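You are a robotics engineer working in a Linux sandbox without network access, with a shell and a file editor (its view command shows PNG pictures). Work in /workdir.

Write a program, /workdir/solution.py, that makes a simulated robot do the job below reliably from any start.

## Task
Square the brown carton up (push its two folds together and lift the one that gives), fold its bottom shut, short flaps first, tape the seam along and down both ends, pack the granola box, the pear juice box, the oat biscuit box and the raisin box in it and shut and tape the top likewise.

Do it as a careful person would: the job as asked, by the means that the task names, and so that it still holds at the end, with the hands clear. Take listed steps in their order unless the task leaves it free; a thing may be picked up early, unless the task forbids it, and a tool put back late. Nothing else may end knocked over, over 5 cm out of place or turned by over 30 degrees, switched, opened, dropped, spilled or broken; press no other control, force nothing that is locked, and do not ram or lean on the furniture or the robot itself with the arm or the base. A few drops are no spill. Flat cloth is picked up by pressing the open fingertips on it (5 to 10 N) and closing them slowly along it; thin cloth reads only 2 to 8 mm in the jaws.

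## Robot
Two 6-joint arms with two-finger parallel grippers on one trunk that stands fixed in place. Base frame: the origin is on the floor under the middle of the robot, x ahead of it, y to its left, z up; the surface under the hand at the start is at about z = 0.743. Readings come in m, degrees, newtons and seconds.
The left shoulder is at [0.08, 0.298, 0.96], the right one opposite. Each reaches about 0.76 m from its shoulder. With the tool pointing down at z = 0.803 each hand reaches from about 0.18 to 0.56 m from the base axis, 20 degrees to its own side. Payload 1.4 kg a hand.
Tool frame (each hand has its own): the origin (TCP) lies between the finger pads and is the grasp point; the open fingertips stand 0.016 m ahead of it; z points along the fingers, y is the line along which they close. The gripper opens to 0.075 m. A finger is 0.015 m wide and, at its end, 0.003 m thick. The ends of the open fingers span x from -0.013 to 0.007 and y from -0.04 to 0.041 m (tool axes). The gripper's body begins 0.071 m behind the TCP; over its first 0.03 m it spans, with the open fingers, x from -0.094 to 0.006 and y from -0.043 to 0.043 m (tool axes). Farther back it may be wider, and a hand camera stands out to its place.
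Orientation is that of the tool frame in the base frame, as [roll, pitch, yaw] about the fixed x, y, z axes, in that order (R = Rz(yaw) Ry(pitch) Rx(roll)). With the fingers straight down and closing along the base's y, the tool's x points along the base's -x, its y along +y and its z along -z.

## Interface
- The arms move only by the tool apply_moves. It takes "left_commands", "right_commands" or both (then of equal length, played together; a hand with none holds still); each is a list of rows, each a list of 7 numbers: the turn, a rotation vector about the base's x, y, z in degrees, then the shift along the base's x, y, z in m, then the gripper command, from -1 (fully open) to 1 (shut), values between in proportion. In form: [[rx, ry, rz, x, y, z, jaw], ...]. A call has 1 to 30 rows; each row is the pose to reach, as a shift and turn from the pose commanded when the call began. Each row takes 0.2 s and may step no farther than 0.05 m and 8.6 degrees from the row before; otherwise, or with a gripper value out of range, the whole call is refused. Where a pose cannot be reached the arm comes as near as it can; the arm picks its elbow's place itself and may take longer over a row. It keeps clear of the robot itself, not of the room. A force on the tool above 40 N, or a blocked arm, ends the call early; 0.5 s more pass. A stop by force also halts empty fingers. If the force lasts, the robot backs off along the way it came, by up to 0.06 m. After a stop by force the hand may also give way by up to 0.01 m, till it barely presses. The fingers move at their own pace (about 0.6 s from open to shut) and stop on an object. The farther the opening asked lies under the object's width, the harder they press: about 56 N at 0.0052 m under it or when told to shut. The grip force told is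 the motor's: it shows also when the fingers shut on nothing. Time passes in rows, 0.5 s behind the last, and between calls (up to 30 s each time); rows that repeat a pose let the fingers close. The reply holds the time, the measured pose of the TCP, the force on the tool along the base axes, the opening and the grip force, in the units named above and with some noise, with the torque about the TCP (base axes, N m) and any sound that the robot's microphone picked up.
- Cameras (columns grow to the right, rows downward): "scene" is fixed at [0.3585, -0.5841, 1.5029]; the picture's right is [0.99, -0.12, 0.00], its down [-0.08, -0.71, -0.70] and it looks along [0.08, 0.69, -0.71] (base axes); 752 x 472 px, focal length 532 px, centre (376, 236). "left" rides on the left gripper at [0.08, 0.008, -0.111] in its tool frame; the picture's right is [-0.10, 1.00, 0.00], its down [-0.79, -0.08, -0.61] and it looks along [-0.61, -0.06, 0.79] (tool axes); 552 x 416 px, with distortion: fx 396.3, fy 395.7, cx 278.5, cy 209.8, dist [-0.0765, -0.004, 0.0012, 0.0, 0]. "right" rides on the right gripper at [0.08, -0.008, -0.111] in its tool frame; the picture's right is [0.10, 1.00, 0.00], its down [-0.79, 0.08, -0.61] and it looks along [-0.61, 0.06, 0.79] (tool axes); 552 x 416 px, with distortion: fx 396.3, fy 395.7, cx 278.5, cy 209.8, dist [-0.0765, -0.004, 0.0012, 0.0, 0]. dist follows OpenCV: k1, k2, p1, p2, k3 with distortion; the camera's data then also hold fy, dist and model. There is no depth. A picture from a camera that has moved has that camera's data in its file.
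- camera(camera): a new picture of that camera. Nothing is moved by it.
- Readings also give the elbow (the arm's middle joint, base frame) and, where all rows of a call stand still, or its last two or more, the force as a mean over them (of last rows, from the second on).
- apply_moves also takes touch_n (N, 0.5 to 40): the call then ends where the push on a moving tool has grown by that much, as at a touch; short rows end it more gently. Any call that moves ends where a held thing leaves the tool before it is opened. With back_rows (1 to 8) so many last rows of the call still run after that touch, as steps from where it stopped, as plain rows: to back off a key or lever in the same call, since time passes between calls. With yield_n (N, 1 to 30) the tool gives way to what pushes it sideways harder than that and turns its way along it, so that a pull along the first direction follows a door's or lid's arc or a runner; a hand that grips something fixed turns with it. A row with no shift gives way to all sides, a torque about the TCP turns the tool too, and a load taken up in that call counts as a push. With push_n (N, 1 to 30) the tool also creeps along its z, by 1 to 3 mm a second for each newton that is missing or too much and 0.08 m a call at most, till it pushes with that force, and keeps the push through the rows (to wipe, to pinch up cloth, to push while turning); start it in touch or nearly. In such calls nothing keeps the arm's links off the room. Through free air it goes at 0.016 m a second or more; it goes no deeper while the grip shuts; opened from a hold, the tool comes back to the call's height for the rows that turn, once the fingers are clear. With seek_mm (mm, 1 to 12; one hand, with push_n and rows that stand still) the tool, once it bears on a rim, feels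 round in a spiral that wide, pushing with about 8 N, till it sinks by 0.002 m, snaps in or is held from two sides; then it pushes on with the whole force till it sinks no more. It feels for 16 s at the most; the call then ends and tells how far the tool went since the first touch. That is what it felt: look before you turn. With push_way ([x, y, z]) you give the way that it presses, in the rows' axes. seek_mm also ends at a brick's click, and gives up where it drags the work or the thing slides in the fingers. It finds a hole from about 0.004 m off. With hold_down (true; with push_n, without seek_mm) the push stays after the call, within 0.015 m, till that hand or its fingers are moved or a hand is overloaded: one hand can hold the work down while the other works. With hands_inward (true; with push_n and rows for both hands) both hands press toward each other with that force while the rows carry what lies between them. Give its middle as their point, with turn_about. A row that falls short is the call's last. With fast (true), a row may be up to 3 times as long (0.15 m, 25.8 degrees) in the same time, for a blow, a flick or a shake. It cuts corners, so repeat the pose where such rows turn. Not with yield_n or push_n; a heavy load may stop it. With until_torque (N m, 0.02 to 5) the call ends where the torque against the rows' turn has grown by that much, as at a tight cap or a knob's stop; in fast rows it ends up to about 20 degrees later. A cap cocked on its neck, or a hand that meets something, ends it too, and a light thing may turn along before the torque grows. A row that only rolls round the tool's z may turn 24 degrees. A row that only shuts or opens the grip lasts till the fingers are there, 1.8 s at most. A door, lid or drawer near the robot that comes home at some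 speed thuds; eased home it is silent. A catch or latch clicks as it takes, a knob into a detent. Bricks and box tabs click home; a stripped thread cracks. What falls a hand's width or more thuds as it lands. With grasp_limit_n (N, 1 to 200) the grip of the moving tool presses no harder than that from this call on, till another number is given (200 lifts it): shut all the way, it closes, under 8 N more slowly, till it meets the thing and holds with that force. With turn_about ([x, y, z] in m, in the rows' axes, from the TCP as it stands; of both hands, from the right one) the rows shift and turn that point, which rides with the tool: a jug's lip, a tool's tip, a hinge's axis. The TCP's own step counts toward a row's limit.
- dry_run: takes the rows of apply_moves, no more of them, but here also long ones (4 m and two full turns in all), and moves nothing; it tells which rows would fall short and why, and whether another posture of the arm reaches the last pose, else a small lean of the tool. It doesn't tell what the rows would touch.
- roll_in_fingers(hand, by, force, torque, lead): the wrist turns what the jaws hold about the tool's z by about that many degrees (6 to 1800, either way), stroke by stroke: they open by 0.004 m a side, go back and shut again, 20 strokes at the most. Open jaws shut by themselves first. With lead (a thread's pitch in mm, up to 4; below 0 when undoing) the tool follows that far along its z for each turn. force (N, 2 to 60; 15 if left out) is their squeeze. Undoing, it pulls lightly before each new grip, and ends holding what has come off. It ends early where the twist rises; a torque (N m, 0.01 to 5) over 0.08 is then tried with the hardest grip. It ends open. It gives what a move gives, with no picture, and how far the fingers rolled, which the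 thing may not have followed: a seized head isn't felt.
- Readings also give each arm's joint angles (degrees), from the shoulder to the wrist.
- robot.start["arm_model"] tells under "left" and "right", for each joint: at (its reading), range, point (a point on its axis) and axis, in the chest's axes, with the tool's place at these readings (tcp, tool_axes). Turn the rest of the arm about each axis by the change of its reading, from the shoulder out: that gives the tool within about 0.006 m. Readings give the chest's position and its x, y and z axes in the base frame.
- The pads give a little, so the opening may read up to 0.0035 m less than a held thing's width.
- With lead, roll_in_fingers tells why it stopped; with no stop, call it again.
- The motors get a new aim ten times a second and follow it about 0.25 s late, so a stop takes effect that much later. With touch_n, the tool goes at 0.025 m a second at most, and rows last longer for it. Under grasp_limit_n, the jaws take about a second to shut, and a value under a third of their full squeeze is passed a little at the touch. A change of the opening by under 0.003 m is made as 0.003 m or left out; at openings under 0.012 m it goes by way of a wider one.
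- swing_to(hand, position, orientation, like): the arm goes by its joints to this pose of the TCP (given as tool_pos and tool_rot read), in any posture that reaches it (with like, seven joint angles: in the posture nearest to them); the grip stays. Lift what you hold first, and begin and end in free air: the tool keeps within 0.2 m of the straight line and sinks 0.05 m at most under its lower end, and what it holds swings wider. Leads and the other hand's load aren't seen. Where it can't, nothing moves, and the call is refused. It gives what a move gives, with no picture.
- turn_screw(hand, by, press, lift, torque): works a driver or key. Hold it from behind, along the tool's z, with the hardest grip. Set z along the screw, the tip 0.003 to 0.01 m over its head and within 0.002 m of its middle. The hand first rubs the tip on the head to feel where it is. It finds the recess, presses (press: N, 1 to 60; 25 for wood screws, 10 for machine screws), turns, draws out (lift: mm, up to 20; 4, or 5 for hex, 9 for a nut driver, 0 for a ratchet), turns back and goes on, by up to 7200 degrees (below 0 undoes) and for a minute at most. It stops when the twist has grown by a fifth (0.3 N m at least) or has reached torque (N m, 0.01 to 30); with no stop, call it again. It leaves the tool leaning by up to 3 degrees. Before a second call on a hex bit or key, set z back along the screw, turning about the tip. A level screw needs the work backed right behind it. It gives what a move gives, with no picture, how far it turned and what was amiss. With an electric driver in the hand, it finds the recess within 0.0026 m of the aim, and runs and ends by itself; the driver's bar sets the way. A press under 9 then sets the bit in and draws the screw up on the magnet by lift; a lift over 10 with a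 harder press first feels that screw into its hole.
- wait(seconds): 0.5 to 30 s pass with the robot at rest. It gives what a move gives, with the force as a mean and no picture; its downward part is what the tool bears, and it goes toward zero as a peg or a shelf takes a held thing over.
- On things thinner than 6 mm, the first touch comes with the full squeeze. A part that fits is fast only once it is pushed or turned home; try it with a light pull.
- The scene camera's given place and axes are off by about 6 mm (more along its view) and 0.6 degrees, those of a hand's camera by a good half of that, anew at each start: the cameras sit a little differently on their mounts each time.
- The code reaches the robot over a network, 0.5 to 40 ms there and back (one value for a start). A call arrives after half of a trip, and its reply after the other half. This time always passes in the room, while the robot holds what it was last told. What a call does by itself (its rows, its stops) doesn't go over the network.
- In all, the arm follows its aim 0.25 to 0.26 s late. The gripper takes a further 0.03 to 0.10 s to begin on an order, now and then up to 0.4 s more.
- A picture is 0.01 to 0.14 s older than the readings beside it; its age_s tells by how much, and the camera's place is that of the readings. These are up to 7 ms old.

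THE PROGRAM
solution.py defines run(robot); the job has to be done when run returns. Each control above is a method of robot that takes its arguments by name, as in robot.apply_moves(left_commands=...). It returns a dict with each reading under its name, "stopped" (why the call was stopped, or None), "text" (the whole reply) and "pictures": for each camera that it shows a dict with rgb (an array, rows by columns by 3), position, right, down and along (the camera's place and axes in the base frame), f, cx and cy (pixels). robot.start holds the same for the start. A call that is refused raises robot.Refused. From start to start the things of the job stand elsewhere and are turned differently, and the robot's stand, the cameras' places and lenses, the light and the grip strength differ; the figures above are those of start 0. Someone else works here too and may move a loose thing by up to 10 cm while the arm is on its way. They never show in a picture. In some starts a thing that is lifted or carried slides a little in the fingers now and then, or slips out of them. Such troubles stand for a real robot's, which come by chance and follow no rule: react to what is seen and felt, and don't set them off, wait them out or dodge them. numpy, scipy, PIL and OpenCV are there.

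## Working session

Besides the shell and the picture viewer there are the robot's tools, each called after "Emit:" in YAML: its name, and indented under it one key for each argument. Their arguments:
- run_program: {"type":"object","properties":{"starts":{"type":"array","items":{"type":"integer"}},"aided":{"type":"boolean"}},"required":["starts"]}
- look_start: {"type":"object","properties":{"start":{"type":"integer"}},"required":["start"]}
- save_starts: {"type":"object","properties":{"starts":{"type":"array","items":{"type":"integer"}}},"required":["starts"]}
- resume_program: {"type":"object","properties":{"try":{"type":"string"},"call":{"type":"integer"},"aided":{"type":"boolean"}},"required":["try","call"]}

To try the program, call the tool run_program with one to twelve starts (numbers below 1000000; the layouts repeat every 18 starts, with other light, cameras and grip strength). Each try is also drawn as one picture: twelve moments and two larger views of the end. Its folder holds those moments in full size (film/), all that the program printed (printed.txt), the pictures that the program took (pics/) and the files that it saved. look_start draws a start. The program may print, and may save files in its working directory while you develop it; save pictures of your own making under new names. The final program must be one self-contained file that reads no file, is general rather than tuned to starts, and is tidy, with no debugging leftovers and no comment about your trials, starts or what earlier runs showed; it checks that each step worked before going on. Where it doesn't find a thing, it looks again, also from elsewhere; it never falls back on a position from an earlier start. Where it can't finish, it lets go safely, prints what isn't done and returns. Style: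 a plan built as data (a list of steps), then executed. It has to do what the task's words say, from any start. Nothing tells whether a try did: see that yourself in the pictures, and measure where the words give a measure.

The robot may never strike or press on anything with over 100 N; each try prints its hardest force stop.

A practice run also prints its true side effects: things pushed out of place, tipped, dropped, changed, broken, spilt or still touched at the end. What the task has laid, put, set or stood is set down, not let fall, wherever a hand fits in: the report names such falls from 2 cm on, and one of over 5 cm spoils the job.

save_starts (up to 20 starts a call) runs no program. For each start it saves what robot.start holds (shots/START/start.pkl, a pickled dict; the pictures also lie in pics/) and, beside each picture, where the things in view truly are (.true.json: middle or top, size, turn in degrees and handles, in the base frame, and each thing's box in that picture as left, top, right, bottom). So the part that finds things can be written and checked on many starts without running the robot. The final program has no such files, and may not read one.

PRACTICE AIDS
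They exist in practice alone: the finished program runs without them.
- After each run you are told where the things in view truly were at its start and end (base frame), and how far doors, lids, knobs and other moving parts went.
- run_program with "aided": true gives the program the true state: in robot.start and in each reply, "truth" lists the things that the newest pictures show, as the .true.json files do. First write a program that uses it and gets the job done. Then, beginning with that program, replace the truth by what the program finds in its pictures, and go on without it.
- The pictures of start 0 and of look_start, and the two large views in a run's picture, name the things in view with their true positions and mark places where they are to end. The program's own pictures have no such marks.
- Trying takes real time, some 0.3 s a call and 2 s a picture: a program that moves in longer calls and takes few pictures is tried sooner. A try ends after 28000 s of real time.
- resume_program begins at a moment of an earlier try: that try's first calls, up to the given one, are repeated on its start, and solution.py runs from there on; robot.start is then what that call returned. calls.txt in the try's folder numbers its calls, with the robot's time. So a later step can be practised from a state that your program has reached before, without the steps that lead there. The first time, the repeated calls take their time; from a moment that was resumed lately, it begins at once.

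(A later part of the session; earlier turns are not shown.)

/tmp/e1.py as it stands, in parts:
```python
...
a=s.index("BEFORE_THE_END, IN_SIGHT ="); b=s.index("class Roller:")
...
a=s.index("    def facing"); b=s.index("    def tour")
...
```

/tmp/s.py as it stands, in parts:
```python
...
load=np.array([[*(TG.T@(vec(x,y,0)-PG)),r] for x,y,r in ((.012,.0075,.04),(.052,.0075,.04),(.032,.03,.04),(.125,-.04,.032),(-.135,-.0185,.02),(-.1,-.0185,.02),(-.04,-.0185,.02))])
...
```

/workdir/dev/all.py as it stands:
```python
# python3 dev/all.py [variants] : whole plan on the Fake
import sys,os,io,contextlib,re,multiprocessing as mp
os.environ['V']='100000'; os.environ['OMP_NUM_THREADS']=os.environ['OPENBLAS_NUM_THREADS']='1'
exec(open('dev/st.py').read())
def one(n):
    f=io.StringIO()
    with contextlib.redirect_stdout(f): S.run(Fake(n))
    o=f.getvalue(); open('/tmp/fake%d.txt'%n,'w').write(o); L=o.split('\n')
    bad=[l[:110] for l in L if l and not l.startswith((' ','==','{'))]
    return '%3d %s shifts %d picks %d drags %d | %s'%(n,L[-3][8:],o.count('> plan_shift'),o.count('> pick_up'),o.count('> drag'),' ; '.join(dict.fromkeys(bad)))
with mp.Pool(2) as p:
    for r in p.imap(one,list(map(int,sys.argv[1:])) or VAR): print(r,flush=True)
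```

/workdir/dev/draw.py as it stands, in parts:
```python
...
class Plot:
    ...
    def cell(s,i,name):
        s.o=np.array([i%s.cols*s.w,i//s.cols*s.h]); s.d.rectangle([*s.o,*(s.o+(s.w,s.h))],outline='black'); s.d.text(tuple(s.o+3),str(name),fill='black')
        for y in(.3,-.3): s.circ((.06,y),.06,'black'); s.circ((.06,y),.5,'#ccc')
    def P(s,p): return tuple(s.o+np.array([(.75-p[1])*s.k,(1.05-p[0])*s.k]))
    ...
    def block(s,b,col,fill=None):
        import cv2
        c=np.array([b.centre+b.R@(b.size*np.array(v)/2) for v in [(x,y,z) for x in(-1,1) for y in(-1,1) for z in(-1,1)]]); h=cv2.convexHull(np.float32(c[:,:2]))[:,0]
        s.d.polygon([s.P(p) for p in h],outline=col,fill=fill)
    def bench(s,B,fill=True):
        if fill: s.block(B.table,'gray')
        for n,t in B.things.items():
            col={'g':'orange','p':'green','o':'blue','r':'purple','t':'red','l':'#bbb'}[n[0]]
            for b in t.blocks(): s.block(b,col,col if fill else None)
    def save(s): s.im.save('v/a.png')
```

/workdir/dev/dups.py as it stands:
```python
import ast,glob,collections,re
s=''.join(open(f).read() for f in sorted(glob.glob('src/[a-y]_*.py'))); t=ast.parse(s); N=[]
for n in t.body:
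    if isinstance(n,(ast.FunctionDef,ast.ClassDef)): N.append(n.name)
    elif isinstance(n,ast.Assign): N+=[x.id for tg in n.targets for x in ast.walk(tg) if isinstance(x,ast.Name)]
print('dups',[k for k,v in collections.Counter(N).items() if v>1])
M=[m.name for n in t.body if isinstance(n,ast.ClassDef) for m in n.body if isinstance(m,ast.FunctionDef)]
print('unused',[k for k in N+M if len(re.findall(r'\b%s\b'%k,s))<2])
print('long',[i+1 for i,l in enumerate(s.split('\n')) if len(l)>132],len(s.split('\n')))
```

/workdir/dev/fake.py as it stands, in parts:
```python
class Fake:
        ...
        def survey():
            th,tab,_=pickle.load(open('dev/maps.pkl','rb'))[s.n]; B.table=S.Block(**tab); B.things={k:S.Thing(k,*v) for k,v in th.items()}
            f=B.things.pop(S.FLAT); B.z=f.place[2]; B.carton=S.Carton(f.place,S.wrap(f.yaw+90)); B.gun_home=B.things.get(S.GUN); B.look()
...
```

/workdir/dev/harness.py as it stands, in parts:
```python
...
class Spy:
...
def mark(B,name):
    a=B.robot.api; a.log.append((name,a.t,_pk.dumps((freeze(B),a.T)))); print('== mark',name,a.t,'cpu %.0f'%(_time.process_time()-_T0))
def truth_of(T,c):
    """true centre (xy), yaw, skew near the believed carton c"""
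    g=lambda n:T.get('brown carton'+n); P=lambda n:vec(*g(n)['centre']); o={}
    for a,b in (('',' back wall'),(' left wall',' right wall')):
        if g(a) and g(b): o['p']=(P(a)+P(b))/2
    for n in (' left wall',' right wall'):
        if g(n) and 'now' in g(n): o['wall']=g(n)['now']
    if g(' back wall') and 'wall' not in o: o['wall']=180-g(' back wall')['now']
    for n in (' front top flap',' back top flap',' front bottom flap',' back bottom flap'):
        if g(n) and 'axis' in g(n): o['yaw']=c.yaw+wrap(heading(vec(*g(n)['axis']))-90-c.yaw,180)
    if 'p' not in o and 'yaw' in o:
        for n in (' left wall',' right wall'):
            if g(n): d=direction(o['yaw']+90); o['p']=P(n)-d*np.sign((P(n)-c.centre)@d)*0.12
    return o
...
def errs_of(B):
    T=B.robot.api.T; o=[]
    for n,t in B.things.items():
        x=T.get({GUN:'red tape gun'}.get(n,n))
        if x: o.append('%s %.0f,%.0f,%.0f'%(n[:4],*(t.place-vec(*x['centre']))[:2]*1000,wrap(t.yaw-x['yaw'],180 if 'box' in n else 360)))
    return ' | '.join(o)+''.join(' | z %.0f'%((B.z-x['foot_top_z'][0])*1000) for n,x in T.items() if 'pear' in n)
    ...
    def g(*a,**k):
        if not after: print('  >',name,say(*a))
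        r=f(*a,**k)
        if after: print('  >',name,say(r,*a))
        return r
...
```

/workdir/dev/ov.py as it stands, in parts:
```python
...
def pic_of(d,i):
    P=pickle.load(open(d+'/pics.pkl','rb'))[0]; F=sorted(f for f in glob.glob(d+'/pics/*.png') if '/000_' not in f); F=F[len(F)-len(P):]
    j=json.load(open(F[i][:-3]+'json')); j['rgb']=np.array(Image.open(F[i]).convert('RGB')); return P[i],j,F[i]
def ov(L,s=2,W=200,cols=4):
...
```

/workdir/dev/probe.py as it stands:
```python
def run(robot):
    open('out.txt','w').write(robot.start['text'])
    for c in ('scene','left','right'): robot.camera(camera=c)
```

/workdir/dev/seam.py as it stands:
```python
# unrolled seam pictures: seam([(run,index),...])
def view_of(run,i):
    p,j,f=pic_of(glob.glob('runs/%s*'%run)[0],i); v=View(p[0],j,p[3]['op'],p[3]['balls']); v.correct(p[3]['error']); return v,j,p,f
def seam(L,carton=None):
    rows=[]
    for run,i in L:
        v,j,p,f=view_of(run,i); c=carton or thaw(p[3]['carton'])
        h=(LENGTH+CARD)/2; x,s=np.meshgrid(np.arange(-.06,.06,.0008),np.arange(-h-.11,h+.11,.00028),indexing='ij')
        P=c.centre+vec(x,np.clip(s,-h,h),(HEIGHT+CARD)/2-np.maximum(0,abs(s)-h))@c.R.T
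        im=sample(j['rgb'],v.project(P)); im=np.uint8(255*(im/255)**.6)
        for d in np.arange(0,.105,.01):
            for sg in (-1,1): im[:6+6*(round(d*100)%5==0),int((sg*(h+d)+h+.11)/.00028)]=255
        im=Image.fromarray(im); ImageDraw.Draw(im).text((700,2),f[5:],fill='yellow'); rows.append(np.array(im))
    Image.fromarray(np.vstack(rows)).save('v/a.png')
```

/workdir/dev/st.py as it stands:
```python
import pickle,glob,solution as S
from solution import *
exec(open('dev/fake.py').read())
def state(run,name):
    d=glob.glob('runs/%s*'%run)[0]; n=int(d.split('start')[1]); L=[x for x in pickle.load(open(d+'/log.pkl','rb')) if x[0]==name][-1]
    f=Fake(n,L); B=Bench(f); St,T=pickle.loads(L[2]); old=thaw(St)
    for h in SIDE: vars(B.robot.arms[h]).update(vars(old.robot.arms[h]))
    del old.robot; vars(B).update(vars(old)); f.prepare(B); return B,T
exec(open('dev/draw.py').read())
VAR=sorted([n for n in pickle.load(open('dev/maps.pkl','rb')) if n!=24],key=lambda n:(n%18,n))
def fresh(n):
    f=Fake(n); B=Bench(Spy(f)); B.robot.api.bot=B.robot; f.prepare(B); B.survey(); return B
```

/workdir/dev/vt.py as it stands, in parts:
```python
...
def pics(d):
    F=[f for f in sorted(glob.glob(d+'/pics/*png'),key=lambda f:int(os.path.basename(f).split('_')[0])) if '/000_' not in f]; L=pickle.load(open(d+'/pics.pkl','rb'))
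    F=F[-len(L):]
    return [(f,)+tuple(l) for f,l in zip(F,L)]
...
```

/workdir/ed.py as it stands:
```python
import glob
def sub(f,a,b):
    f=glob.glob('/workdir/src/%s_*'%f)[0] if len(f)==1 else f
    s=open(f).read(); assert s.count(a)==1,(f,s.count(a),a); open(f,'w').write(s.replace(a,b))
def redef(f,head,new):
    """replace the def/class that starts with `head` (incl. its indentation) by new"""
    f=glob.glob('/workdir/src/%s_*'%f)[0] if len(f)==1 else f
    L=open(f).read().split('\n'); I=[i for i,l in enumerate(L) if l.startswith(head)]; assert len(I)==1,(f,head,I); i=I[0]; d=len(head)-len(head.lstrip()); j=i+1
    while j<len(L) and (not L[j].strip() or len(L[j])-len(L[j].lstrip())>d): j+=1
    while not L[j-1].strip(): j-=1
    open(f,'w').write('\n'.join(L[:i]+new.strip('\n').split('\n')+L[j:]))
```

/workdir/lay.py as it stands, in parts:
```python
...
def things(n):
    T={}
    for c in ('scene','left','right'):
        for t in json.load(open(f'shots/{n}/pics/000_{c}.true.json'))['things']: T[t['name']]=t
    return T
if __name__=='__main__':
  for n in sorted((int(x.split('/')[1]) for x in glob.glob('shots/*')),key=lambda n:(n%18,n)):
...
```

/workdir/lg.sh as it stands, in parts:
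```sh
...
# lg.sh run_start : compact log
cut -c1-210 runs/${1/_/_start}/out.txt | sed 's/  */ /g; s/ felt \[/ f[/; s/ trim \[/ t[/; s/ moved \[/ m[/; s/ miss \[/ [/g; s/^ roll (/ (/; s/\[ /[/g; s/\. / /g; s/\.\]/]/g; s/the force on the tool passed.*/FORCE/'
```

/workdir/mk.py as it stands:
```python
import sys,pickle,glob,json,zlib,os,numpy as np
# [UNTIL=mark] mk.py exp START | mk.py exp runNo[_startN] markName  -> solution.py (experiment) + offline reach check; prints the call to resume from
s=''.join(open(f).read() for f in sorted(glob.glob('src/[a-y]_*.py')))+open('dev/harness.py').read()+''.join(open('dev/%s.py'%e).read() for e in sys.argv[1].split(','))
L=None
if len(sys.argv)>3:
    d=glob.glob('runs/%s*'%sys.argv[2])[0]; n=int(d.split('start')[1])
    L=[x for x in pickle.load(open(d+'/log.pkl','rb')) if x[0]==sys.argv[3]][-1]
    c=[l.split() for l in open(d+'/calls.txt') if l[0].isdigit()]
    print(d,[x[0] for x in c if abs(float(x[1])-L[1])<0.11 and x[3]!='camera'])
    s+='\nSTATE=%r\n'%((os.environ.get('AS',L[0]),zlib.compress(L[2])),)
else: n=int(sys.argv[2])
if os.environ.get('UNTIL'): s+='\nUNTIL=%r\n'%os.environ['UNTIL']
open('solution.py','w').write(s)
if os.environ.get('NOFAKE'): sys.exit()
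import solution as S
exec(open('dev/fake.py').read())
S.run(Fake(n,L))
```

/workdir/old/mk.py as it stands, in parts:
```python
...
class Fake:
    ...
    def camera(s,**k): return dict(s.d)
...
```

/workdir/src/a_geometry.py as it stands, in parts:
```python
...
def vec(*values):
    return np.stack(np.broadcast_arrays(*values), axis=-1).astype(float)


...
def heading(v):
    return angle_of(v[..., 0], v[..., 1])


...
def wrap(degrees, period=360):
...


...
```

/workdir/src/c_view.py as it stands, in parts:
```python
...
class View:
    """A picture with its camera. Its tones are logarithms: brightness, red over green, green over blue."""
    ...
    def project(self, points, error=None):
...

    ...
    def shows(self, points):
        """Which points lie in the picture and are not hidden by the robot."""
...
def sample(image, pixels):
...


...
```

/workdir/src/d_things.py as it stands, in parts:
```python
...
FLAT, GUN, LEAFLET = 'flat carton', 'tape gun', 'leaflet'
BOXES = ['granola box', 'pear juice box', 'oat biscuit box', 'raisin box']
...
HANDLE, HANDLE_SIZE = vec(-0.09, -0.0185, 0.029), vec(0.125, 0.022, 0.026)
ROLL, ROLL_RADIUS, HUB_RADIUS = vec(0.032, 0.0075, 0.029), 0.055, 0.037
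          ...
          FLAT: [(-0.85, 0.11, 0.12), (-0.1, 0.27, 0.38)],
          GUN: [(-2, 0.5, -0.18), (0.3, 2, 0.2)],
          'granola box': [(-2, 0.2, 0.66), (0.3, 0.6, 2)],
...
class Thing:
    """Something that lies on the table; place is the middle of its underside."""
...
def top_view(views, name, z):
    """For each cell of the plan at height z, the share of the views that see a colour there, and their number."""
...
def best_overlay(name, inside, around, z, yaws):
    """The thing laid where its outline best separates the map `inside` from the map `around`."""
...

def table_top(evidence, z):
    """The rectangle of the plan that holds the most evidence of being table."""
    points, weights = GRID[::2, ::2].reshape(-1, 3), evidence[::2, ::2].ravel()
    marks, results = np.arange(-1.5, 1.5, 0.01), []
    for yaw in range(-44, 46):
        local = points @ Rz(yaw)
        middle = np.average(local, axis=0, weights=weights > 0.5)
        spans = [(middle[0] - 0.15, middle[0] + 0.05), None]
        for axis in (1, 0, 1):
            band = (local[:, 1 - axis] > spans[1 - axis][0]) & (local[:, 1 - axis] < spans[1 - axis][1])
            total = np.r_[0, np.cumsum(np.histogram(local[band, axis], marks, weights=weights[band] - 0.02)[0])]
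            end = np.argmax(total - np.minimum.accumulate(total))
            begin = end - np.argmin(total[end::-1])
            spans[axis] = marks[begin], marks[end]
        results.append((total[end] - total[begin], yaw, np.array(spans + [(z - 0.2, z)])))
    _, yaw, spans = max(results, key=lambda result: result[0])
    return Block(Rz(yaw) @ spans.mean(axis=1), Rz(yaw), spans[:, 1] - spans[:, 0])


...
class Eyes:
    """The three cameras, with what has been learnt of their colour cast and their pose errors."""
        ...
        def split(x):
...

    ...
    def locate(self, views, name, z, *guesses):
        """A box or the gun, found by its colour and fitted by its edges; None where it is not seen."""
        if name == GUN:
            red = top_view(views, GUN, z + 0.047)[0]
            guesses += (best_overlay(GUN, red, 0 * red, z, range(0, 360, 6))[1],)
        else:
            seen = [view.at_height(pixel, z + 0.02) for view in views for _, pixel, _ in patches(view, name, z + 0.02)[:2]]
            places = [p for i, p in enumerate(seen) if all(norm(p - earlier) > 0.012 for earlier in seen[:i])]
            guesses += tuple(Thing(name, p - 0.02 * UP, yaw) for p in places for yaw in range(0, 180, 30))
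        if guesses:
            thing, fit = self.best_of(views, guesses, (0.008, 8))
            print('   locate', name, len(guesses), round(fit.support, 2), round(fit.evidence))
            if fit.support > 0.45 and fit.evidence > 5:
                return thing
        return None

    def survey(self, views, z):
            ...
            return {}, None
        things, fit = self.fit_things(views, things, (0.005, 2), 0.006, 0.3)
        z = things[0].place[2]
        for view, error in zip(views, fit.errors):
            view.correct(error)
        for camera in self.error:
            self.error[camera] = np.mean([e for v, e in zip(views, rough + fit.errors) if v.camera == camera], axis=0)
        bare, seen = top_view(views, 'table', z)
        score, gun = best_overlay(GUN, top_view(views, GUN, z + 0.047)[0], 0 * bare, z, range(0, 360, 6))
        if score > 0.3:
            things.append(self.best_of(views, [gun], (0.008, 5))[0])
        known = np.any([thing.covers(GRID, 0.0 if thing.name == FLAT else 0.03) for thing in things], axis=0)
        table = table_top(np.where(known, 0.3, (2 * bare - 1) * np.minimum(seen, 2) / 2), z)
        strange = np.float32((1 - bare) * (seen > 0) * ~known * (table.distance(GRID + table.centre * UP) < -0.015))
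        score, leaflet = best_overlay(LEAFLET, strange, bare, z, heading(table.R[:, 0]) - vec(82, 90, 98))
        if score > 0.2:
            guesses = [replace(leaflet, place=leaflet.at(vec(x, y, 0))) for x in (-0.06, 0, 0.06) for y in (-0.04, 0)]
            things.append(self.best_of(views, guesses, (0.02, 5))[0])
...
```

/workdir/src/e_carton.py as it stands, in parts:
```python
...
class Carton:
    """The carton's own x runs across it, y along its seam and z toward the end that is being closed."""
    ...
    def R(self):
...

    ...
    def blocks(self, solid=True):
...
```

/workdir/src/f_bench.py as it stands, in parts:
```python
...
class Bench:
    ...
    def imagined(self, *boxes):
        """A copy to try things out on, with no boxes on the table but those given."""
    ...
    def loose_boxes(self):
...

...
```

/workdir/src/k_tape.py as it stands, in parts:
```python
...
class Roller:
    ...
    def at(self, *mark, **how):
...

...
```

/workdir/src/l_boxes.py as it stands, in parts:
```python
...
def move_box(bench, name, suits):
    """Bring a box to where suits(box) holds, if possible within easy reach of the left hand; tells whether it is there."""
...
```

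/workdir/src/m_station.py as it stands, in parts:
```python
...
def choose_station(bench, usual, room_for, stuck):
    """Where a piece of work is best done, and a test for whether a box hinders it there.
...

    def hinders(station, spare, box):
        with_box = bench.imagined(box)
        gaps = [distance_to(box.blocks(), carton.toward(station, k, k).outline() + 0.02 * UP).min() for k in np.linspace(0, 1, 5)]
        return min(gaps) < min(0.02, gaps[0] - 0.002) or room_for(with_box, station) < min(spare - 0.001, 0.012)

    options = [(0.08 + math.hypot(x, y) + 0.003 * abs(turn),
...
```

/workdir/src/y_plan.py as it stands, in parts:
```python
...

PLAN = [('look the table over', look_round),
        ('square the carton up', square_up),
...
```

View /workdir/v/a.png

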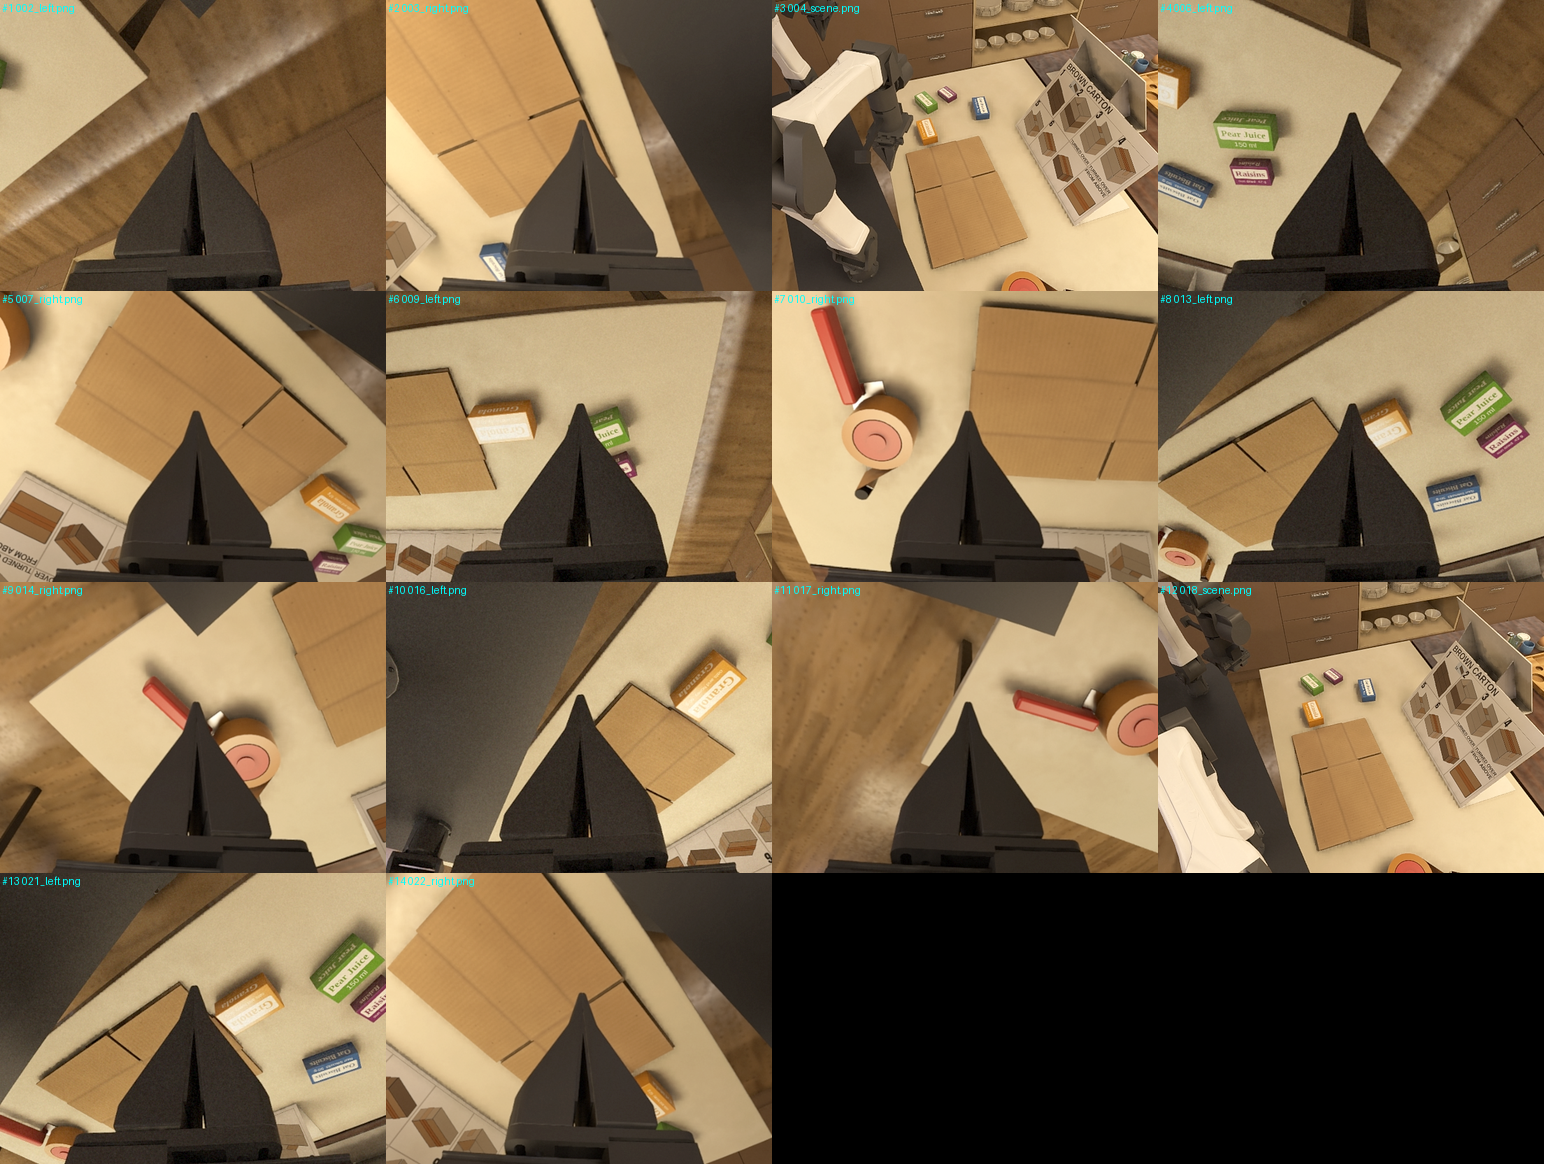

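```bash
cd /workdir && cat dev/ov.py; sed -n 1,75p src/c_view.py
```

```text
# overlay of arm balls on scene pictures: ov([(run,index),...])
import json
from PIL import Image,ImageDraw
def pic_of(d,i):
    P=pickle.load(open(d+'/pics.pkl','rb'))[0]; F=sorted(f for f in glob.glob(d+'/pics/*.png') if '/000_' not in f); F=F[len(F)-len(P):]
    j=json.load(open(F[i][:-3]+'json')); j['rgb']=np.array(Image.open(F[i]).convert('RGB')); return P[i],j,F[i]
def ov(L,s=2,W=200,cols=4):
    M=Image.new('RGB',(W*s*cols,W*s*-(-len(L)//cols)))
    for k,(run,i) in enumerate(L):
        p,j,f=pic_of(glob.glob('runs/%s*'%run)[0],i); v=View('scene',j); v.correct(p[3]['error']); b=p[3]['balls']
        c=v.project(b[-8,:3]).astype(int); im=Image.fromarray(j['rgb']).point(lambda x:255*(x/255)**.6).crop((*(c-W//2),*(c+W//2))).resize((W*s,W*s),Image.LANCZOS); D=ImageDraw.Draw(im)
        for x in b[len(b)//2+10:]:
            u=(v.project(x[:3])-c+W//2)*s; r=x[3]*v.focal[0]/((x[:3]-v.place)@v.axes[:,2])*s; D.ellipse((*(u-r),*(u+r)),outline='cyan')
        D.text((2,2),f[5:],fill='yellow'); M.paste(im,(k%cols*W*s,k//cols*W*s))
    M.save('v/a.png')

# ---------------------------------------------------------------- pictures

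# Outlines of the two fingers in the left hand's picture, shut and fully open.
FINGERS_SHUT = np.array([[(283, 160), (268, 205), (190, 315), (185, 350), (292, 350)],
                         [(283, 160), (298, 205), (378, 315), (392, 350), (288, 350)]])
FINGERS_OPEN = np.array([[(175, 180), (148, 215), (40, 325), (25, 350), (182, 350)],
                         [(387, 160), (420, 200), (530, 290), (552, 350), (405, 350)]])
TO_TONES = np.array([[0.35, 0.45, 0.2], [1, -1, 0], [0, 1, -1]], np.float32)


class View:
    """A picture with its camera. Its tones are logarithms: brightness, red over green, green over blue."""

    def __init__(self, camera, picture, opening=0.0, balls=None):
        self.camera, self.balls = camera, balls
        self.place = vec(*picture['position'])
        self.axes = unit(np.array([picture[k] for k in ('right', 'down', 'along')], float)).T
        self.focal = vec(picture['f'], picture.get('fy', picture['f']))
        self.middle = vec(picture['cx'], picture['cy']) - 0.5
        self.k1, self.k2 = picture.get('dist', (0, 0))[:2]
        smooth = cv2.GaussianBlur(np.asarray(picture['rgb'], np.float32), (0, 0), 0.8)
        self.tones = np.log(smooth + 10) @ TO_TONES.T
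        self.free = np.ones(smooth.shape[:2], np.uint8)
        if camera in SIDE:
            self.free[342:] = 0
            for finger in FINGERS_SHUT + (FINGERS_OPEN - FINGERS_SHUT) * opening / FULL_OPENING:
                outline = np.int32([(278 + (u - 278) * SIDE[camera], v) for u, v in finger])
                cv2.fillPoly(self.free, [outline], 0)
                cv2.polylines(self.free, [outline], True, 0, 26)

    def pose(self, error):
        """The camera's place and axes with an error (turn, shift; in its own axes) taken into account."""
        pivot = vec(0, -0.005, 0.137) * (self.camera in SIDE)
        axes = self.axes @ from_rotvec(error[:3])
        return self.place + self.axes @ (pivot + error[3:]) - axes @ pivot, axes

    def correct(self, error):
        self.place, self.axes = self.pose(error)

    def ignore(self, panels):
        for outline in np.int32(np.clip(self.project(panels), -9999, 9999)):
            cv2.fillPoly(self.free, [outline], 0)

    def project(self, points, error=None):
        place, axes = (self.place, self.axes) if error is None else self.pose(error)
        local = (points - place) @ axes
        xy = local[..., :2] / np.maximum(local[..., 2:], 0.01)
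        r = np.minimum(np.sum(xy ** 2, axis=-1, keepdims=True), 2.5)
        return self.middle + self.focal * xy * (1 + self.k1 * r + self.k2 * r * r)

    def at_height(self, pixels, z):
        """Where the rays through pixels meet a level plane."""
        xy = seen = (pixels - self.middle) / self.focal
        for _ in range(4):
            r = np.sum(xy ** 2, axis=-1, keepdims=True)
            xy = seen / (1 + self.k1 * r + self.k2 * r * r)
        rays = xy @ self.axes[:, :2].T + self.axes[:, 2]
        return self.place + rays * (z - self.place[2]) / np.minimum(rays[..., 2:], -0.02)

    def shows(self, points):
        """Which points lie in the picture and are not hidden by the robot."""
        flat = points.reshape(-1, 3)
        u, v = np.rint(np.clip(self.project(flat), -9, 9999)).astype(int).T
        rows, columns = self.free.shape
        shown = (u > 2) & (v > 2) & (u < columns - 3) & (v < rows - 3)
        shown[shown] = self.free[v[shown], u[shown]]
        if self.balls is not None:
            rays, centres = flat[shown] - self.place, self.balls[:, :3] - self.place
            length = np.linalg.norm(rays, axis=1, keepdims=True)
            along = rays / length @ centres.T
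            hit = np.sum(centres ** 2, axis=1) - along ** 2 < (self.balls[:, 3] + 0.012) ** 2
            shown[shown] = ~np.any(hit & (along > 0) & (along < length), axis=1)
        return shown.reshape(points.shape[:-1])
```

```bash
cd /workdir && ls runs | tail -4 && grep -n "^def " src/l_boxes.py src/m_station.py src/j_handle.py && ls dev/sv.py 2>&1; grep -n "def view_of" -A8 dev/seam.py; sed -n 76,193p src/c_view.py
```

```text
082_start5
083_start1
084_start0
085_start3
src/l_boxes.py:8:def box_grasps(name):
src/l_boxes.py:13:def both_ways(box):
src/l_boxes.py:17:def ease_of_grasps(bench, box):
src/l_boxes.py:21:def free_spots(bench, box, x, y, yaw):
src/l_boxes.py:29:def drags_for(bench, box):
src/l_boxes.py:51:def drag_box(bench, goal, hand, aim):
src/l_boxes.py:64:def carry_for(bench, box, suits):
src/l_boxes.py:81:def move_box(bench, name, suits):
src/m_station.py:5:def choose_station(bench, usual, room_for, stuck):
src/m_station.py:37:def clear_station(bench, usual, room_for, stuck=()):
src/m_station.py:46:def bring_carton(bench, usual, room_for):
src/j_handle.py:21:def jaws_for(name):
src/j_handle.py:28:def load_of(name, grasp):
src/j_handle.py:42:def lifted(aim):
src/j_handle.py:46:def ease_of(bench, hand, thing, grasp):
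src/j_handle.py:52:def hover_over(bench, hand, aim):
src/j_handle.py:62:def look_at(bench, hand, name, aim=None):
src/j_handle.py:74:def confirm(bench, hand, name, aim=None):
src/j_handle.py:82:def sits_in_jaws(bench, hand, name):
src/j_handle.py:86:def let_go(bench, name, opening=None):
src/j_handle.py:92:def pick_up(bench, hand, name, grasp):
src/j_handle.py:110:def put_down(bench, hand, grasp, goal):
ls: cannot access 'dev/sv.py': No such file or directory
2:def view_of(run,i):
3-    p,j,f=pic_of(glob.glob('runs/%s*'%run)[0],i); v=View(p[0],j,p[3]['op'],p[3]['balls']); v.correct(p[3]['error']); return v,j,p,f
4-def seam(L,carton=None):
5-    rows=[]
6-    for run,i in L:
7-        v,j,p,f=view_of(run,i); c=carton or thaw(p[3]['carton'])
8-        h=(LENGTH+CARD)/2; x,s=np.meshgrid(np.arange(-.06,.06,.0008),np.arange(-h-.11,h+.11,.00028),indexing='ij')
9-        P=c.centre+vec(x,np.clip(s,-h,h),(HEIGHT+CARD)/2-np.maximum(0,abs(s)-h))@c.R.T
10-        im=sample(j['rgb'],v.project(P)); im=np.uint8(255*(im/255)**.6)

def sample(image, pixels):
    return cv2.remap(image, np.float32(pixels), None, cv2.INTER_LINEAR, borderMode=cv2.BORDER_REPLICATE)


def panel(corner, side, other_side):
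    return np.array([corner, corner + side, corner + side + other_side, corner + other_side])


def behind(panels, eye, points, margin=0.004):
    """Which points are hidden from the eye by one of the rectangular panels."""
    corner, a, b = panels[:, 0], panels[:, 1] - panels[:, 0], panels[:, 3] - panels[:, 0]
    normal, rays = np.cross(a, b), points - eye
    share = np.sum((corner - eye) * normal, axis=1) / (rays @ normal.T + 1e-15)
    hit = eye + rays[:, None] * share[..., None] - corner
    inside = [np.abs(np.sum(hit * side, axis=-1) / np.sum(side * side, axis=-1) - 0.5) < 0.5 for side in (a, b)]
    ahead = (1 - share) * np.linalg.norm(rays, axis=1, keepdims=True) > margin
    return np.any(inside[0] & inside[1] & (share > 0) & ahead, axis=1)


class Edges:
    """Short pieces of the panels' edges that a view shows, each with the steps in tone found across it."""

    def __init__(self, view, panels, error, likeness, reach):
        self.view = view
        starts, ends = panels.reshape(-1, 3), np.roll(panels, -1, axis=1).reshape(-1, 3)
        length = np.linalg.norm(view.project(starts, error) - view.project(ends, error), axis=1)
        count = np.clip(np.rint(length / 20), 1, 9).astype(int) * (length > 7)
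        edge = np.repeat(np.arange(len(count)), count)
        share = np.concatenate([(np.arange(n) + 0.5) / max(n, 1) for n in count])
        spread = share[:, None] + np.linspace(-0.4, 0.4, 7) / count[edge, None]
        points = starts[edge, None] + (ends - starts)[edge, None] * spread[..., None]
        moved = copy.copy(view)
        moved.correct(error)
        probes = points[:, ::3].reshape(-1, 3)
        seen = (moved.shows(probes) & ~behind(panels, moved.place, probes)).reshape(-1, 3).all(axis=1)
        middles = points[:, 3]
        twin = np.triu(np.linalg.norm(middles[:, None] - middles, axis=-1) < 0.003, 1)
        seen &= ~np.any(twin & seen[:, None], axis=0)
        self.edge, self.share = edge[seen], share[seen]
        self.normal, self.found, self.weight = np.zeros((0, 2)), np.zeros((0, 4)), np.zeros((0, 4))
        if seen.any():
            self.search(moved.project(points[seen]), moved.project(panels.mean(axis=1))[self.edge // 4], likeness, reach)

    def search(self, pixels, inner, likeness, reach):
        way = pixels[:, -1] - pixels[:, 0]
        normal = way[:, ::-1] * (1, -1) / np.linalg.norm(way, axis=1, keepdims=True)
        self.normal = normal * np.where(np.sum(normal * (pixels[:, 3] - inner), axis=1) < 0, -1, 1)[:, None]
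        offsets = np.arange(-reach - 4, reach + 5)
        grid = (pixels[:, :, None] + self.normal[:, None, None] * offsets[:, None]).reshape(-1, len(offsets), 2)
        tones = sample(self.view.tones, grid).reshape(len(pixels), 7, -1, 3).mean(axis=1)
        free = sample(self.view.free, grid).reshape(len(pixels), 7, -1).min(axis=1)[:, 4:-4]
        step = np.linalg.norm((tones[:, 4:-2] + tones[:, 5:-1] - tones[:, 2:-4] - tones[:, 1:-5]) * (0.5, 1, 1), axis=-1)
        before, here, after = step[:, :-2], step[:, 1:-1], step[:, 2:]
        weight = (here > before) * (here >= after) * free * here ** 2 / (here ** 2 + 0.16 ** 2)
        weight = weight * (0.15 + 0.85 * likeness(tones[:, 1:-7]))
        exact = offsets[4:-4] + np.clip(0.5 * (after - before) / np.maximum(2 * here - before - after, 1e-6), -0.5, 0.5)
        best = np.argsort(-weight, axis=1)[:, :4]
        self.weight = np.take_along_axis(weight, best, axis=1)
        self.found = np.take_along_axis(exact, best, axis=1) + np.sum(pixels[:, 3] * self.normal, axis=1, keepdims=True)

    def expected(self, panels, error):
        start, end = panels.reshape(-1, 3)[self.edge], np.roll(panels, -1, axis=1).reshape(-1, 3)[self.edge]
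        return np.sum(self.view.project(start + (end - start) * self.share[:, None], error) * self.normal, axis=1)


@dataclass
class Fit:
    values: np.ndarray      # the model's parameters
    errors: np.ndarray      # the pose error of each view
    support: float          # the share of the expected edges that were found
    evidence: float         # how many pieces of edge were found


def agree(slopes, found, weight, trials, blurs):
    """Pull trial solutions toward the nearest steps in tone; gives the best one and how well each piece fits."""
    for blur in blurs:
        miss = found - (trials @ slopes.T)[..., None]
        match = weight * np.exp(-0.5 * (miss / blur) ** 2)
        total = match.sum(axis=-1)
        score = np.log(0.25 + np.minimum(total, 1)).sum(axis=1) - 0.5 * np.sum(trials ** 2, axis=1)
        keep = np.argsort(-score)[:24]
        trust = match[keep] / (0.25 + total[keep, :, None]) / blur ** 2
        normal = (slopes.T * trust.sum(axis=-1)[:, None]) @ slopes + np.eye(slopes.shape[1])
        trials = np.linalg.solve(normal, (np.sum(trust * found, axis=-1) @ slopes)[..., None])[..., 0]
    return trials[0], np.minimum(total[keep[0]], 1)


def fit_model(views, model, start, doubt, view_doubt, likeness):
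    """Fit model(values) -> panels to the edges in views, along with the views' own pose errors.

    doubt is the standard deviation of each value; view_doubt maps unit unknowns to the views' errors.
    """
    count = len(start)
    scale = linalg.block_diag(np.diag(doubt), view_doubt)
    origin = np.r_[start, np.zeros(6 * len(views))]
    nudges = np.r_[np.asarray(doubt) * 0.01 + 1e-9, np.tile(np.repeat([0.01, 1e-4], 3), len(views))]
    unknown, match = np.zeros(scale.shape[1]), np.zeros(1)
    for reach, tries, blurs in ((36, 500, (9, 8, 7, 6, 5, 4, 3, 2.5, 2, 2)), (14, 60, (5, 4, 3, 2, 1.5, 1.5)),
                                (5, 0, (2, 1.5, 1.5))):
        x = origin + scale @ unknown
        panels, errors = model(x[:count]), x[count:].reshape(-1, 6)
        edges = [Edges(view, panels, error, likeness, reach) for view, error in zip(views, errors)]
        now = [e.expected(panels, error) for e, error in zip(edges, errors)]
        if sum(map(len, now)) < 4:
            return Fit(x[:count], errors, 0.0, 0.0)
        nudged = [model(x[:count] + nudge) for nudge in np.diag(nudges[:count])]
        by_value = np.vstack([np.array([e.expected(p, error) - n for p in nudged]).T
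                              for e, error, n in zip(edges, errors, now)])
        by_error = linalg.block_diag(*[np.array([e.expected(panels, error + d) - n for d in np.diag(nudges[-6:])]).T
                                       for e, error, n in zip(edges, errors, now)])
        slopes = np.hstack([by_value, by_error]) / nudges @ scale
        found = np.vstack([e.found for e in edges]) + (slopes @ unknown - np.concatenate(now))[:, None]
        scatter = np.random.default_rng(0).normal(0, reach / 36, (tries, len(unknown)))
        unknown, match = agree(slopes, found, np.vstack([e.weight for e in edges]),
                               np.vstack([unknown, unknown + scatter]), blurs)
    x = origin + scale @ unknown
    return Fit(x[:count], x[count:].reshape(-1, 6), float(match.mean()), float(match.sum()))
```

```bash
cd /workdir
cat > dev/sv.py <<'EOF'
# python3 dev/sv.py [run_start ...] : offline survey on saved tours -> errors, v/a.png, dev/tours.pkl
import sys,os,io,contextlib,multiprocessing as mp
os.environ['OMP_NUM_THREADS']=os.environ['OPENBLAS_NUM_THREADS']='1'
exec(open('dev/st.py').read()); exec(open('dev/ov.py').read())
def tours():
    o={}
    for d in sorted(glob.glob('runs/*')):
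        if os.path.exists(d+'/pics.pkl') and os.path.exists(d+'/out.txt') and ('mark survey' in open(d+'/out.txt').read() or 'look the table over' in open(d+'/out.txt').read()) and d[5:8]>='047': o[int(d.split('start')[1])]=d
    return list(o.values())
def tour_of(d):
    V=[];T={}
    for i in range(14):
        p,j,f=pic_of(d,i); V.append(View(p[0],j,p[3]['op'],p[3]['balls'])); T.update(p[2])
    return V,T
def one(d):
    V,T=tour_of(d); th,tab=Eyes().survey(V,.74); o=[]
    for n in (*BOXES,GUN,LEAFLET):
        x=T.get({GUN:'red tape gun'}.get(n,n)); t=th.get(n)
        o.append(n[:4]+(' MISSING' if not t else ' ?' if not x else ' %.0f,%.0f,%.0f'%(*(t.place-vec(*x['centre']))[:2]*1000,wrap(t.yaw-x['yaw'],180 if 'box' in n else 360))))
    f=th.get(FLAT)
    if f:
        c=Carton(f.place,wrap(f.yaw+90)); k=truth_of(T,c); o.append('flat %s %.0f'%(((c.centre-k['p'])*1000).round(),wrap(f.yaw-T['brown carton']['yaw'])))
    return d,' | '.join(o),th,tab
if __name__=='__main__' and 'LIB' not in globals():
    D=['runs/'+a.replace('_','_start') for a in sys.argv[1:]] or tours(); P=Plot(len(D),6,190); M=pickle.load(open('dev/maps.pkl','rb'))
    with mp.Pool(2) as p:
        for i,(d,s,th,tab) in enumerate(p.imap(one,D)):
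            print(d[5:],s,'table',tab.size[:2],'%.0f'%heading(tab.R[:,0]),flush=True); n=int(d.split('start')[1])
            if n in M and len(th)>=6: M[n]=({k:(t.place,t.yaw) for k,t in th.items()},vars(tab),None)
            B=type('B',(),dict(table=tab,things={k:v for k,v in th.items() if k!=FLAT})); P.cell(i,d[5:]); P.bench(B)
            if FLAT in th: P.block(th[FLAT].blocks()[0],'brown')
    P.save(); pickle.dump(M,open('dev/maps.pkl','wb'))
EOF
cp dev/maps.pkl dev/maps_old.pkl; NOFAKE=1 python3 mk.py p 0; python3 - <<'EOF'
LIB=1
exec(open('dev/sv.py').read())
for d in tours():
    V,T=tour_of(d); g=T.get('red tape gun')
    if not g: continue
    z=g['centre'][2]-.029; e=Eyes(); e.survey(V,.74); t=Thing(GUN,vec(*g['centre'][:2],z),g['yaw']); o=[]
    pts=np.array([t.at(HANDLE+vec(x,0,.013)) for x in (-.04,-.02,0,.02,.04)]+[t.at(ROLL+vec(x,y,.025)) for x,y in ((0,0),(.018,0),(-.018,0),(0,.018),(0,-.018))])
    for v in V:
        for part in (pts[:5],pts[5:]):
            if v.shows(part).all(): o.append('%s(%.2f %.2f %.2f)'%(v.camera[0],*np.median(sample(v.tones,v.project(part)[None])[0],axis=0)))
    print(d[5:],*o[:8])
EOF
```

```text
075_start17 r(-0.45 0.63 -0.05) r(-0.42 0.59 -0.05) r(-0.54 0.73 -0.05)
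082_start1 s(-0.69 0.90 0.01) r(-0.30 0.48 -0.03) r(-0.20 0.42 -0.04) r(-0.42 0.61 -0.02) s(-0.70 0.90 0.01)
082_start2 s(-0.60 0.71 -0.02) r(-0.48 0.61 -0.03) r(-0.46 0.58 -0.05) r(-0.46 0.58 -0.04) r(-0.45 0.57 -0.00) s(-0.63 0.72 -0.02)
082_start5 r(-0.54 0.71 0.02) r(-0.23 0.37 -0.04) r(-0.77 0.06 0.02)
```

```bash
cd /workdir && python3 - <<'EOF'
exec(open('ed.py').read())
sub('d',"GUN: [(-2, 0.5, -0.18), (0.3, 2, 0.2)]","GUN: [(-2, 0.29, -0.16), (0.3, 2, 0.15)]")
sub('d',"def table_top(",'''def gun_overlay(views, z):
    return best_overlay(GUN, top_view(views, GUN, z + 0.047)[0], top_view(views, 'table', z + 0.047)[0], z, range(0, 360, 6))


def table_top(''')
sub('d',"""            red = top_view(views, GUN, z + 0.047)[0]
            guesses += (best_overlay(GUN, red, 0 * red, z, range(0, 360, 6))[1],)
""","""            guesses += gun_overlay(views, z)[1:]
""")
sub('d',"""        score, gun = best_overlay(GUN, top_view(views, GUN, z + 0.047)[0], 0 * bare, z, range(0, 360, 6))
""","""        score, gun = gun_overlay(views, z)
        print('   gun score %.2f' % score)
""")
EOF
NOFAKE=1 python3 mk.py p 0; python3 dev/sv.py
```

```text
047_start14 gran -2,-4,-0 | pear -1,-3,-0 | oat  -2,-8,-2 | rais -1,-6,-3 | tape ? | leaf ? | flat [-5. -4.  1.] -1 table [0.62 1.21] -2
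075_start17 gran -2,-1,-0 | pear -0,1,-0 | oat  0,-0,-1 | rais -1,1,-1 | tape 10,1,1 | leaf ? | flat [-1. -1. -3.] 0 table [0.63 1.2 ] 6
082_start0 gran -3,-3,0 | pear -2,-2,0 | oat  -3,-3,1 | rais -3,-2,-1 | tape ? | leaf ? | flat [-4. -4. -0.] 0 table [0.57 1.19] 14
082_start1 gran -6,-4,0 | pear -5,-1,0 | oat  -5,-3,-2 | rais -13,10,90 | tape -1,2,1 | leaf ? | flat [-8. -3. -1.] -0 table [0.69 1.2 ] -10
082_start2 gran -1,-1,1 | pear -2,1,1 | oat  -0,2,1 | rais -0,3,-3 | tape 7,3,1 | leaf ? | flat [ 1. -1. -3.] 1 table [0.7 1.2] -2
082_start3 gran 2,-6,-1 | pear 3,-6,-1 | oat  1,-9,2 | rais 2,-7,5 | tape ? | leaf ? | flat [-1. -9. -8.] -0 table [0.61 1.22] -11
082_start4 gran 2,-8,0 | pear 4,-8,0 | oat  5,-9,1 | rais 5,-10,-4 | tape ? | leaf ? | flat [ 0. -9. -0.] -0 table [0.5 1.2] -13
082_start5 gran 0,8,0 | pear 1,9,0 | oat  1,11,-0 | rais 0,11,-1 | tape 7,10,1 | leaf ? | flat [-2.  7. -1.] 1 table [0.69 1.19] -11
   gun score 0.88
   gun score 0.97
   gun score 0.98
   gun score 0.95
   gun score 0.97
   gun score 1.02
   gun score 0.96
   gun score 0.76
```

```bash
cd /workdir && python3 - <<'EOF'
exec(open('ed.py').read())
s=open('src/d_things.py').read()
if "gun score" in s:
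    sub('d',"        print('   gun score %.2f' % score)\n        if score > 0.3:","        if score > 0.58:")
EOF
grep -n "score > " src/d_things.py; NOFAKE=1 python3 mk.py p 0; python3 dev/dups.py; timeout 560 python3 dev/all.py
```

```text
253:        if score > 0.5:
265:        if score > 0.58:
271:        if score > 0.2:
dups []
unused []
long [349, 1209, 1334, 1490, 1493, 1524, 1546, 1998, 2202] 2300
  0 end 941.9 cpu 27 shifts 10 picks 9 drags 0 | 
  1 end 973.3 cpu 30 shifts 10 picks 9 drags 2 | 
 19 end 987.6 cpu 35 shifts 9 picks 10 drags 1 | 
  2 end 1103.1 cpu 42 shifts 44 picks 4 drags 0 | turn the carton over: the carton does not get to where there is room ; GAVE UP (Failed) at flip
  3 end 1017.2 cpu 38 shifts 10 picks 11 drags 1 | 
 21 end 351.2 cpu 14 shifts 3 picks 2 drags 0 | tape the bottom: 'tape gun' ; GAVE UP (Failed) at tape
  4 end 1041.8 cpu 46 shifts 11 picks 11 drags 2 | 
 58 end 952.0 cpu 30 shifts 9 picks 10 drags 0 | 
  5 end 940.8 cpu 26 shifts 7 picks 10 drags 1 | 
 23 end 331.2 cpu 15 shifts 3 picks 9 drags 0 | tape the bottom: the right hand cannot reach [ 0.402 -0.66   0.86 ] ; GAVE UP (Failed) at tape
  6 end 942.3 cpu 25 shifts 8 picks 11 drags 0 | 
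  7 end 146.6 cpu 8 shifts 2 picks 0 drags 0 | stand it up, bottom uppermost: there is no place on the table for this work ; GAVE UP (Failed) at stand
 25 end 964.7 cpu 33 shifts 9 picks 10 drags 2 | turn the carton over: there is no way to slide the carton
  8 end 341.3 cpu 11 shifts 4 picks 1 drags 0 | tape the bottom: 'tape gun' ; GAVE UP (Failed) at tape
  9 end 996.6 cpu 24 shifts 11 picks 10 drags 0 | 
 10 end 904.1 cpu 27 shifts 10 picks 7 drags 0 | 
 11 end 379.8 cpu 12 shifts 4 picks 2 drags 0 | tape the bottom: 'tape gun' ; GAVE UP (Failed) at tape
 29 end 345.5 cpu 11 shifts 4 picks 1 drags 0 | tape the bottom: 'tape gun' ; GAVE UP (Failed) at tape
 12 end 949.5 cpu 33 shifts 10 picks 9 drags 1 | 
 13 end 933.7 cpu 27 shifts 10 picks 8 drags 0 | 
 14 end 941.5 cpu 27 shifts 9 picks 9 drags 1 | 
 15 end 1016.9 cpu 46 shifts 8 picks 13 drags 1 | 
 16 end 332.0 cpu 11 shifts 2 picks 10 drags 0 | tape the bottom: the right hand cannot reach [ 0.464 -0.77   0.858] ; GAVE UP (Failed) at tape
106 end 352.7 cpu 11 shifts 4 picks 2 drags 0 | tape the bottom: 'tape gun' ; GAVE UP (Failed) at tape
 17 end 993.0 cpu 28 shifts 11 picks 10 drags 0 | 
 89 end 62.7 cpu 3 shifts 0 picks 0 drags 0 | square the carton up: there is no place on the table for this work ; GAVE UP (Failed) at square
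```

```bash
cd /workdir && grep -A12 "mark tape " /tmp/fake2.txt | cut -c1-150; grep -B8 -A6 "no way to slide" /tmp/fake25.txt | cut -c1-150
```

```text
== mark tape 400.2 cpu 9
  > choose_station (0.45 -0.15 40) -> (0.44 -0.04 -10) spare 0.015 
  > plan_shift (0.45 -0.15 40) -> (0.44 -0.04 40)
      lag [0. 0. 0.] [0. 0. 0.]
  > plan_shift (0.44 -0.04 40) -> (0.44 -0.04 -10)
      lag [ 0. -0.  0.] [-0.  0.  0.]
  > choose_station (0.44 -0.04 -10) -> (0.47 -0.04 0) spare 0.012 
  > plan_shift (0.44 -0.04 -10) -> (0.47 -0.04 0)
      lag [ 0. -0.  0.] [0. 0. 0.]
  > plan_shift (0.47 -0.04 0) -> (0.47 -0.04 0)
      lag [0. 0. 0.] [0. 0. 0.]
  > plan_shift (0.47 -0.04 0) -> (0.47 -0.04 0)
      lag [0. 0. 0.] [0. 0. 0.]
== mark longs 293.7 cpu 10
  > choose_station (0.45 -0.15 41) -> (0.45 -0.15 41) spare 0.013 
  > pick_up tape gun (0.34 -0.61 180) off -0.060 dip 80
  > put_down (0.34 -0.61 180)
== mark tape 385.7 cpu 11
  > choose_station (0.45 -0.15 41) -> (0.38 0.00 0) spare 0.017 
  > plan_shift (0.45 -0.15 41) -> (0.38 0.00 41)
      lag [0. 0. 0.] [0. 0. 0.]
turn the carton over: there is no way to slide the carton
  > choose_station (0.38 0.00 41) -> (0.38 0.00 0) spare 0.017 
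  > pick_up pear juice box (0.43 0.19 230) off -0.015 dip 80
  > put_down (0.40 0.27 -5)
  > plan_shift (0.38 0.00 41) -> (0.38 0.00 0)
      lag [-0.  0. -0.] [ 0. -0.  0.]
  > choose_station (0.38 0.00 0) -> (0.38 0.00 0) spare 0.013 
```

```bash
cd /workdir && python3 - <<'EOF'
exec(open('ed.py').read())
sub('m',"""    def hinders(station, spare, box):
        with_box = bench.imagined(box)
""","""    def hinders(station, spare, box, *others):
""")
sub('m',"""        return min(gaps) < min(0.02, gaps[0] - 0.002) or room_for(with_box, station) < min(spare - 0.001, 0.012)
""","""        return (min(gaps) < min(0.02, gaps[0] - 0.002)
                or room_for(bench.imagined(box, *others), station) < min(0.8 * spare, 0.012))
""")
redef('m','def clear_station','''
def clear_station(bench, usual, room_for, stuck=()):
    """Choose where to do a piece of work, and clear away the boxes that hinder it there."""
    (station, hinders), staying = choose_station(bench, usual, room_for, stuck), []
    for box in sorted(bench.loose_boxes(), key=hinders):
        if hinders(box, *staying) and not move_box(bench, box.name, lambda moved: not hinders(moved, *staying)):
            return clear_station(bench, usual, room_for, (*stuck, box.name))
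        staying.append(bench.things[box.name])
    return station
''')
EOF
NOFAKE=1 python3 mk.py p 0; timeout 560 python3 dev/all.py 2 25;  grep -A12 "mark tape " /tmp/fake2.txt | cut -c1-150
```

```text
  2 end 1004.3 cpu 33 shifts 10 picks 11 drags 1 | 
 25 end 956.0 cpu 32 shifts 9 picks 10 drags 2 | 
== mark tape 400.2 cpu 9
  > choose_station (0.45 -0.15 40) -> (0.44 -0.04 -10) spare 0.015 
  > plan_shift (0.45 -0.15 40) -> (0.44 -0.04 40)
      lag [0. 0. 0.] [0. 0. 0.]
  > plan_shift (0.44 -0.04 40) -> (0.44 -0.04 -10)
      lag [ 0. -0.  0.] [-0.  0.  0.]
  > choose_station (0.44 -0.04 -10) -> (0.47 -0.04 0) spare 0.012 
  > pick_up pear juice box (0.46 0.23 -28) off -0.015 dip 90
  > put_down (0.50 0.17 14)
  > plan_shift (0.44 -0.04 -10) -> (0.47 -0.04 0)
      lag [ 0. -0.  0.] [0. 0. 0.]
== mark flip 509.5 cpu 20
  > choose_station (0.47 -0.04 0) -> (0.41 -0.03 -40) spare 0.018 
```

```bash
cd /workdir && cat >> dev/harness.py <<'EOF'
_recover=recover
def recover(B):
    a=B.robot.api; k=sum(n.startswith('fail') for n,*_ in a.log)+1
    mark(B,'fail%d'%k); _recover(B); mark(B,'rec%d'%k)
EOF
cat sum.py; NOFAKE=1 python3 mk.py p 0
```

```text
import sys,glob,re
# sum.py [runNo] : one paragraph per start
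n=sys.argv[1] if len(sys.argv)>1 else sorted(glob.glob('runs/*'))[-1][5:8]
for d in sorted(glob.glob('runs/%s*'%n),key=lambda d:int(d.split('start')[1])):
    o=[]
    try: L=open(d+'/out.txt').read().split('\n')
    except OSError: print(d,'no out.txt'); continue
    for l in L:
        if l.startswith('== mark'): w=l.split(); o.append('%s@%.0f'%(w[2],float(w[3])))
        elif '!!' in l:
            if re.sub(r"heard: |snap|rip|[\[\]', ]",'',l.split(' ',6)[6]): o.append('{%s}'%l.strip()[3:150].replace('apply_moves ',''))
        elif l and not l.startswith(' ') and '| z ' not in l: o.append('<%s>'%l.split(': ',1)[-1][:110])
        elif 'no give' in l: o.append('nogive')
    print(d[5:],' '.join(o),'\n')
```

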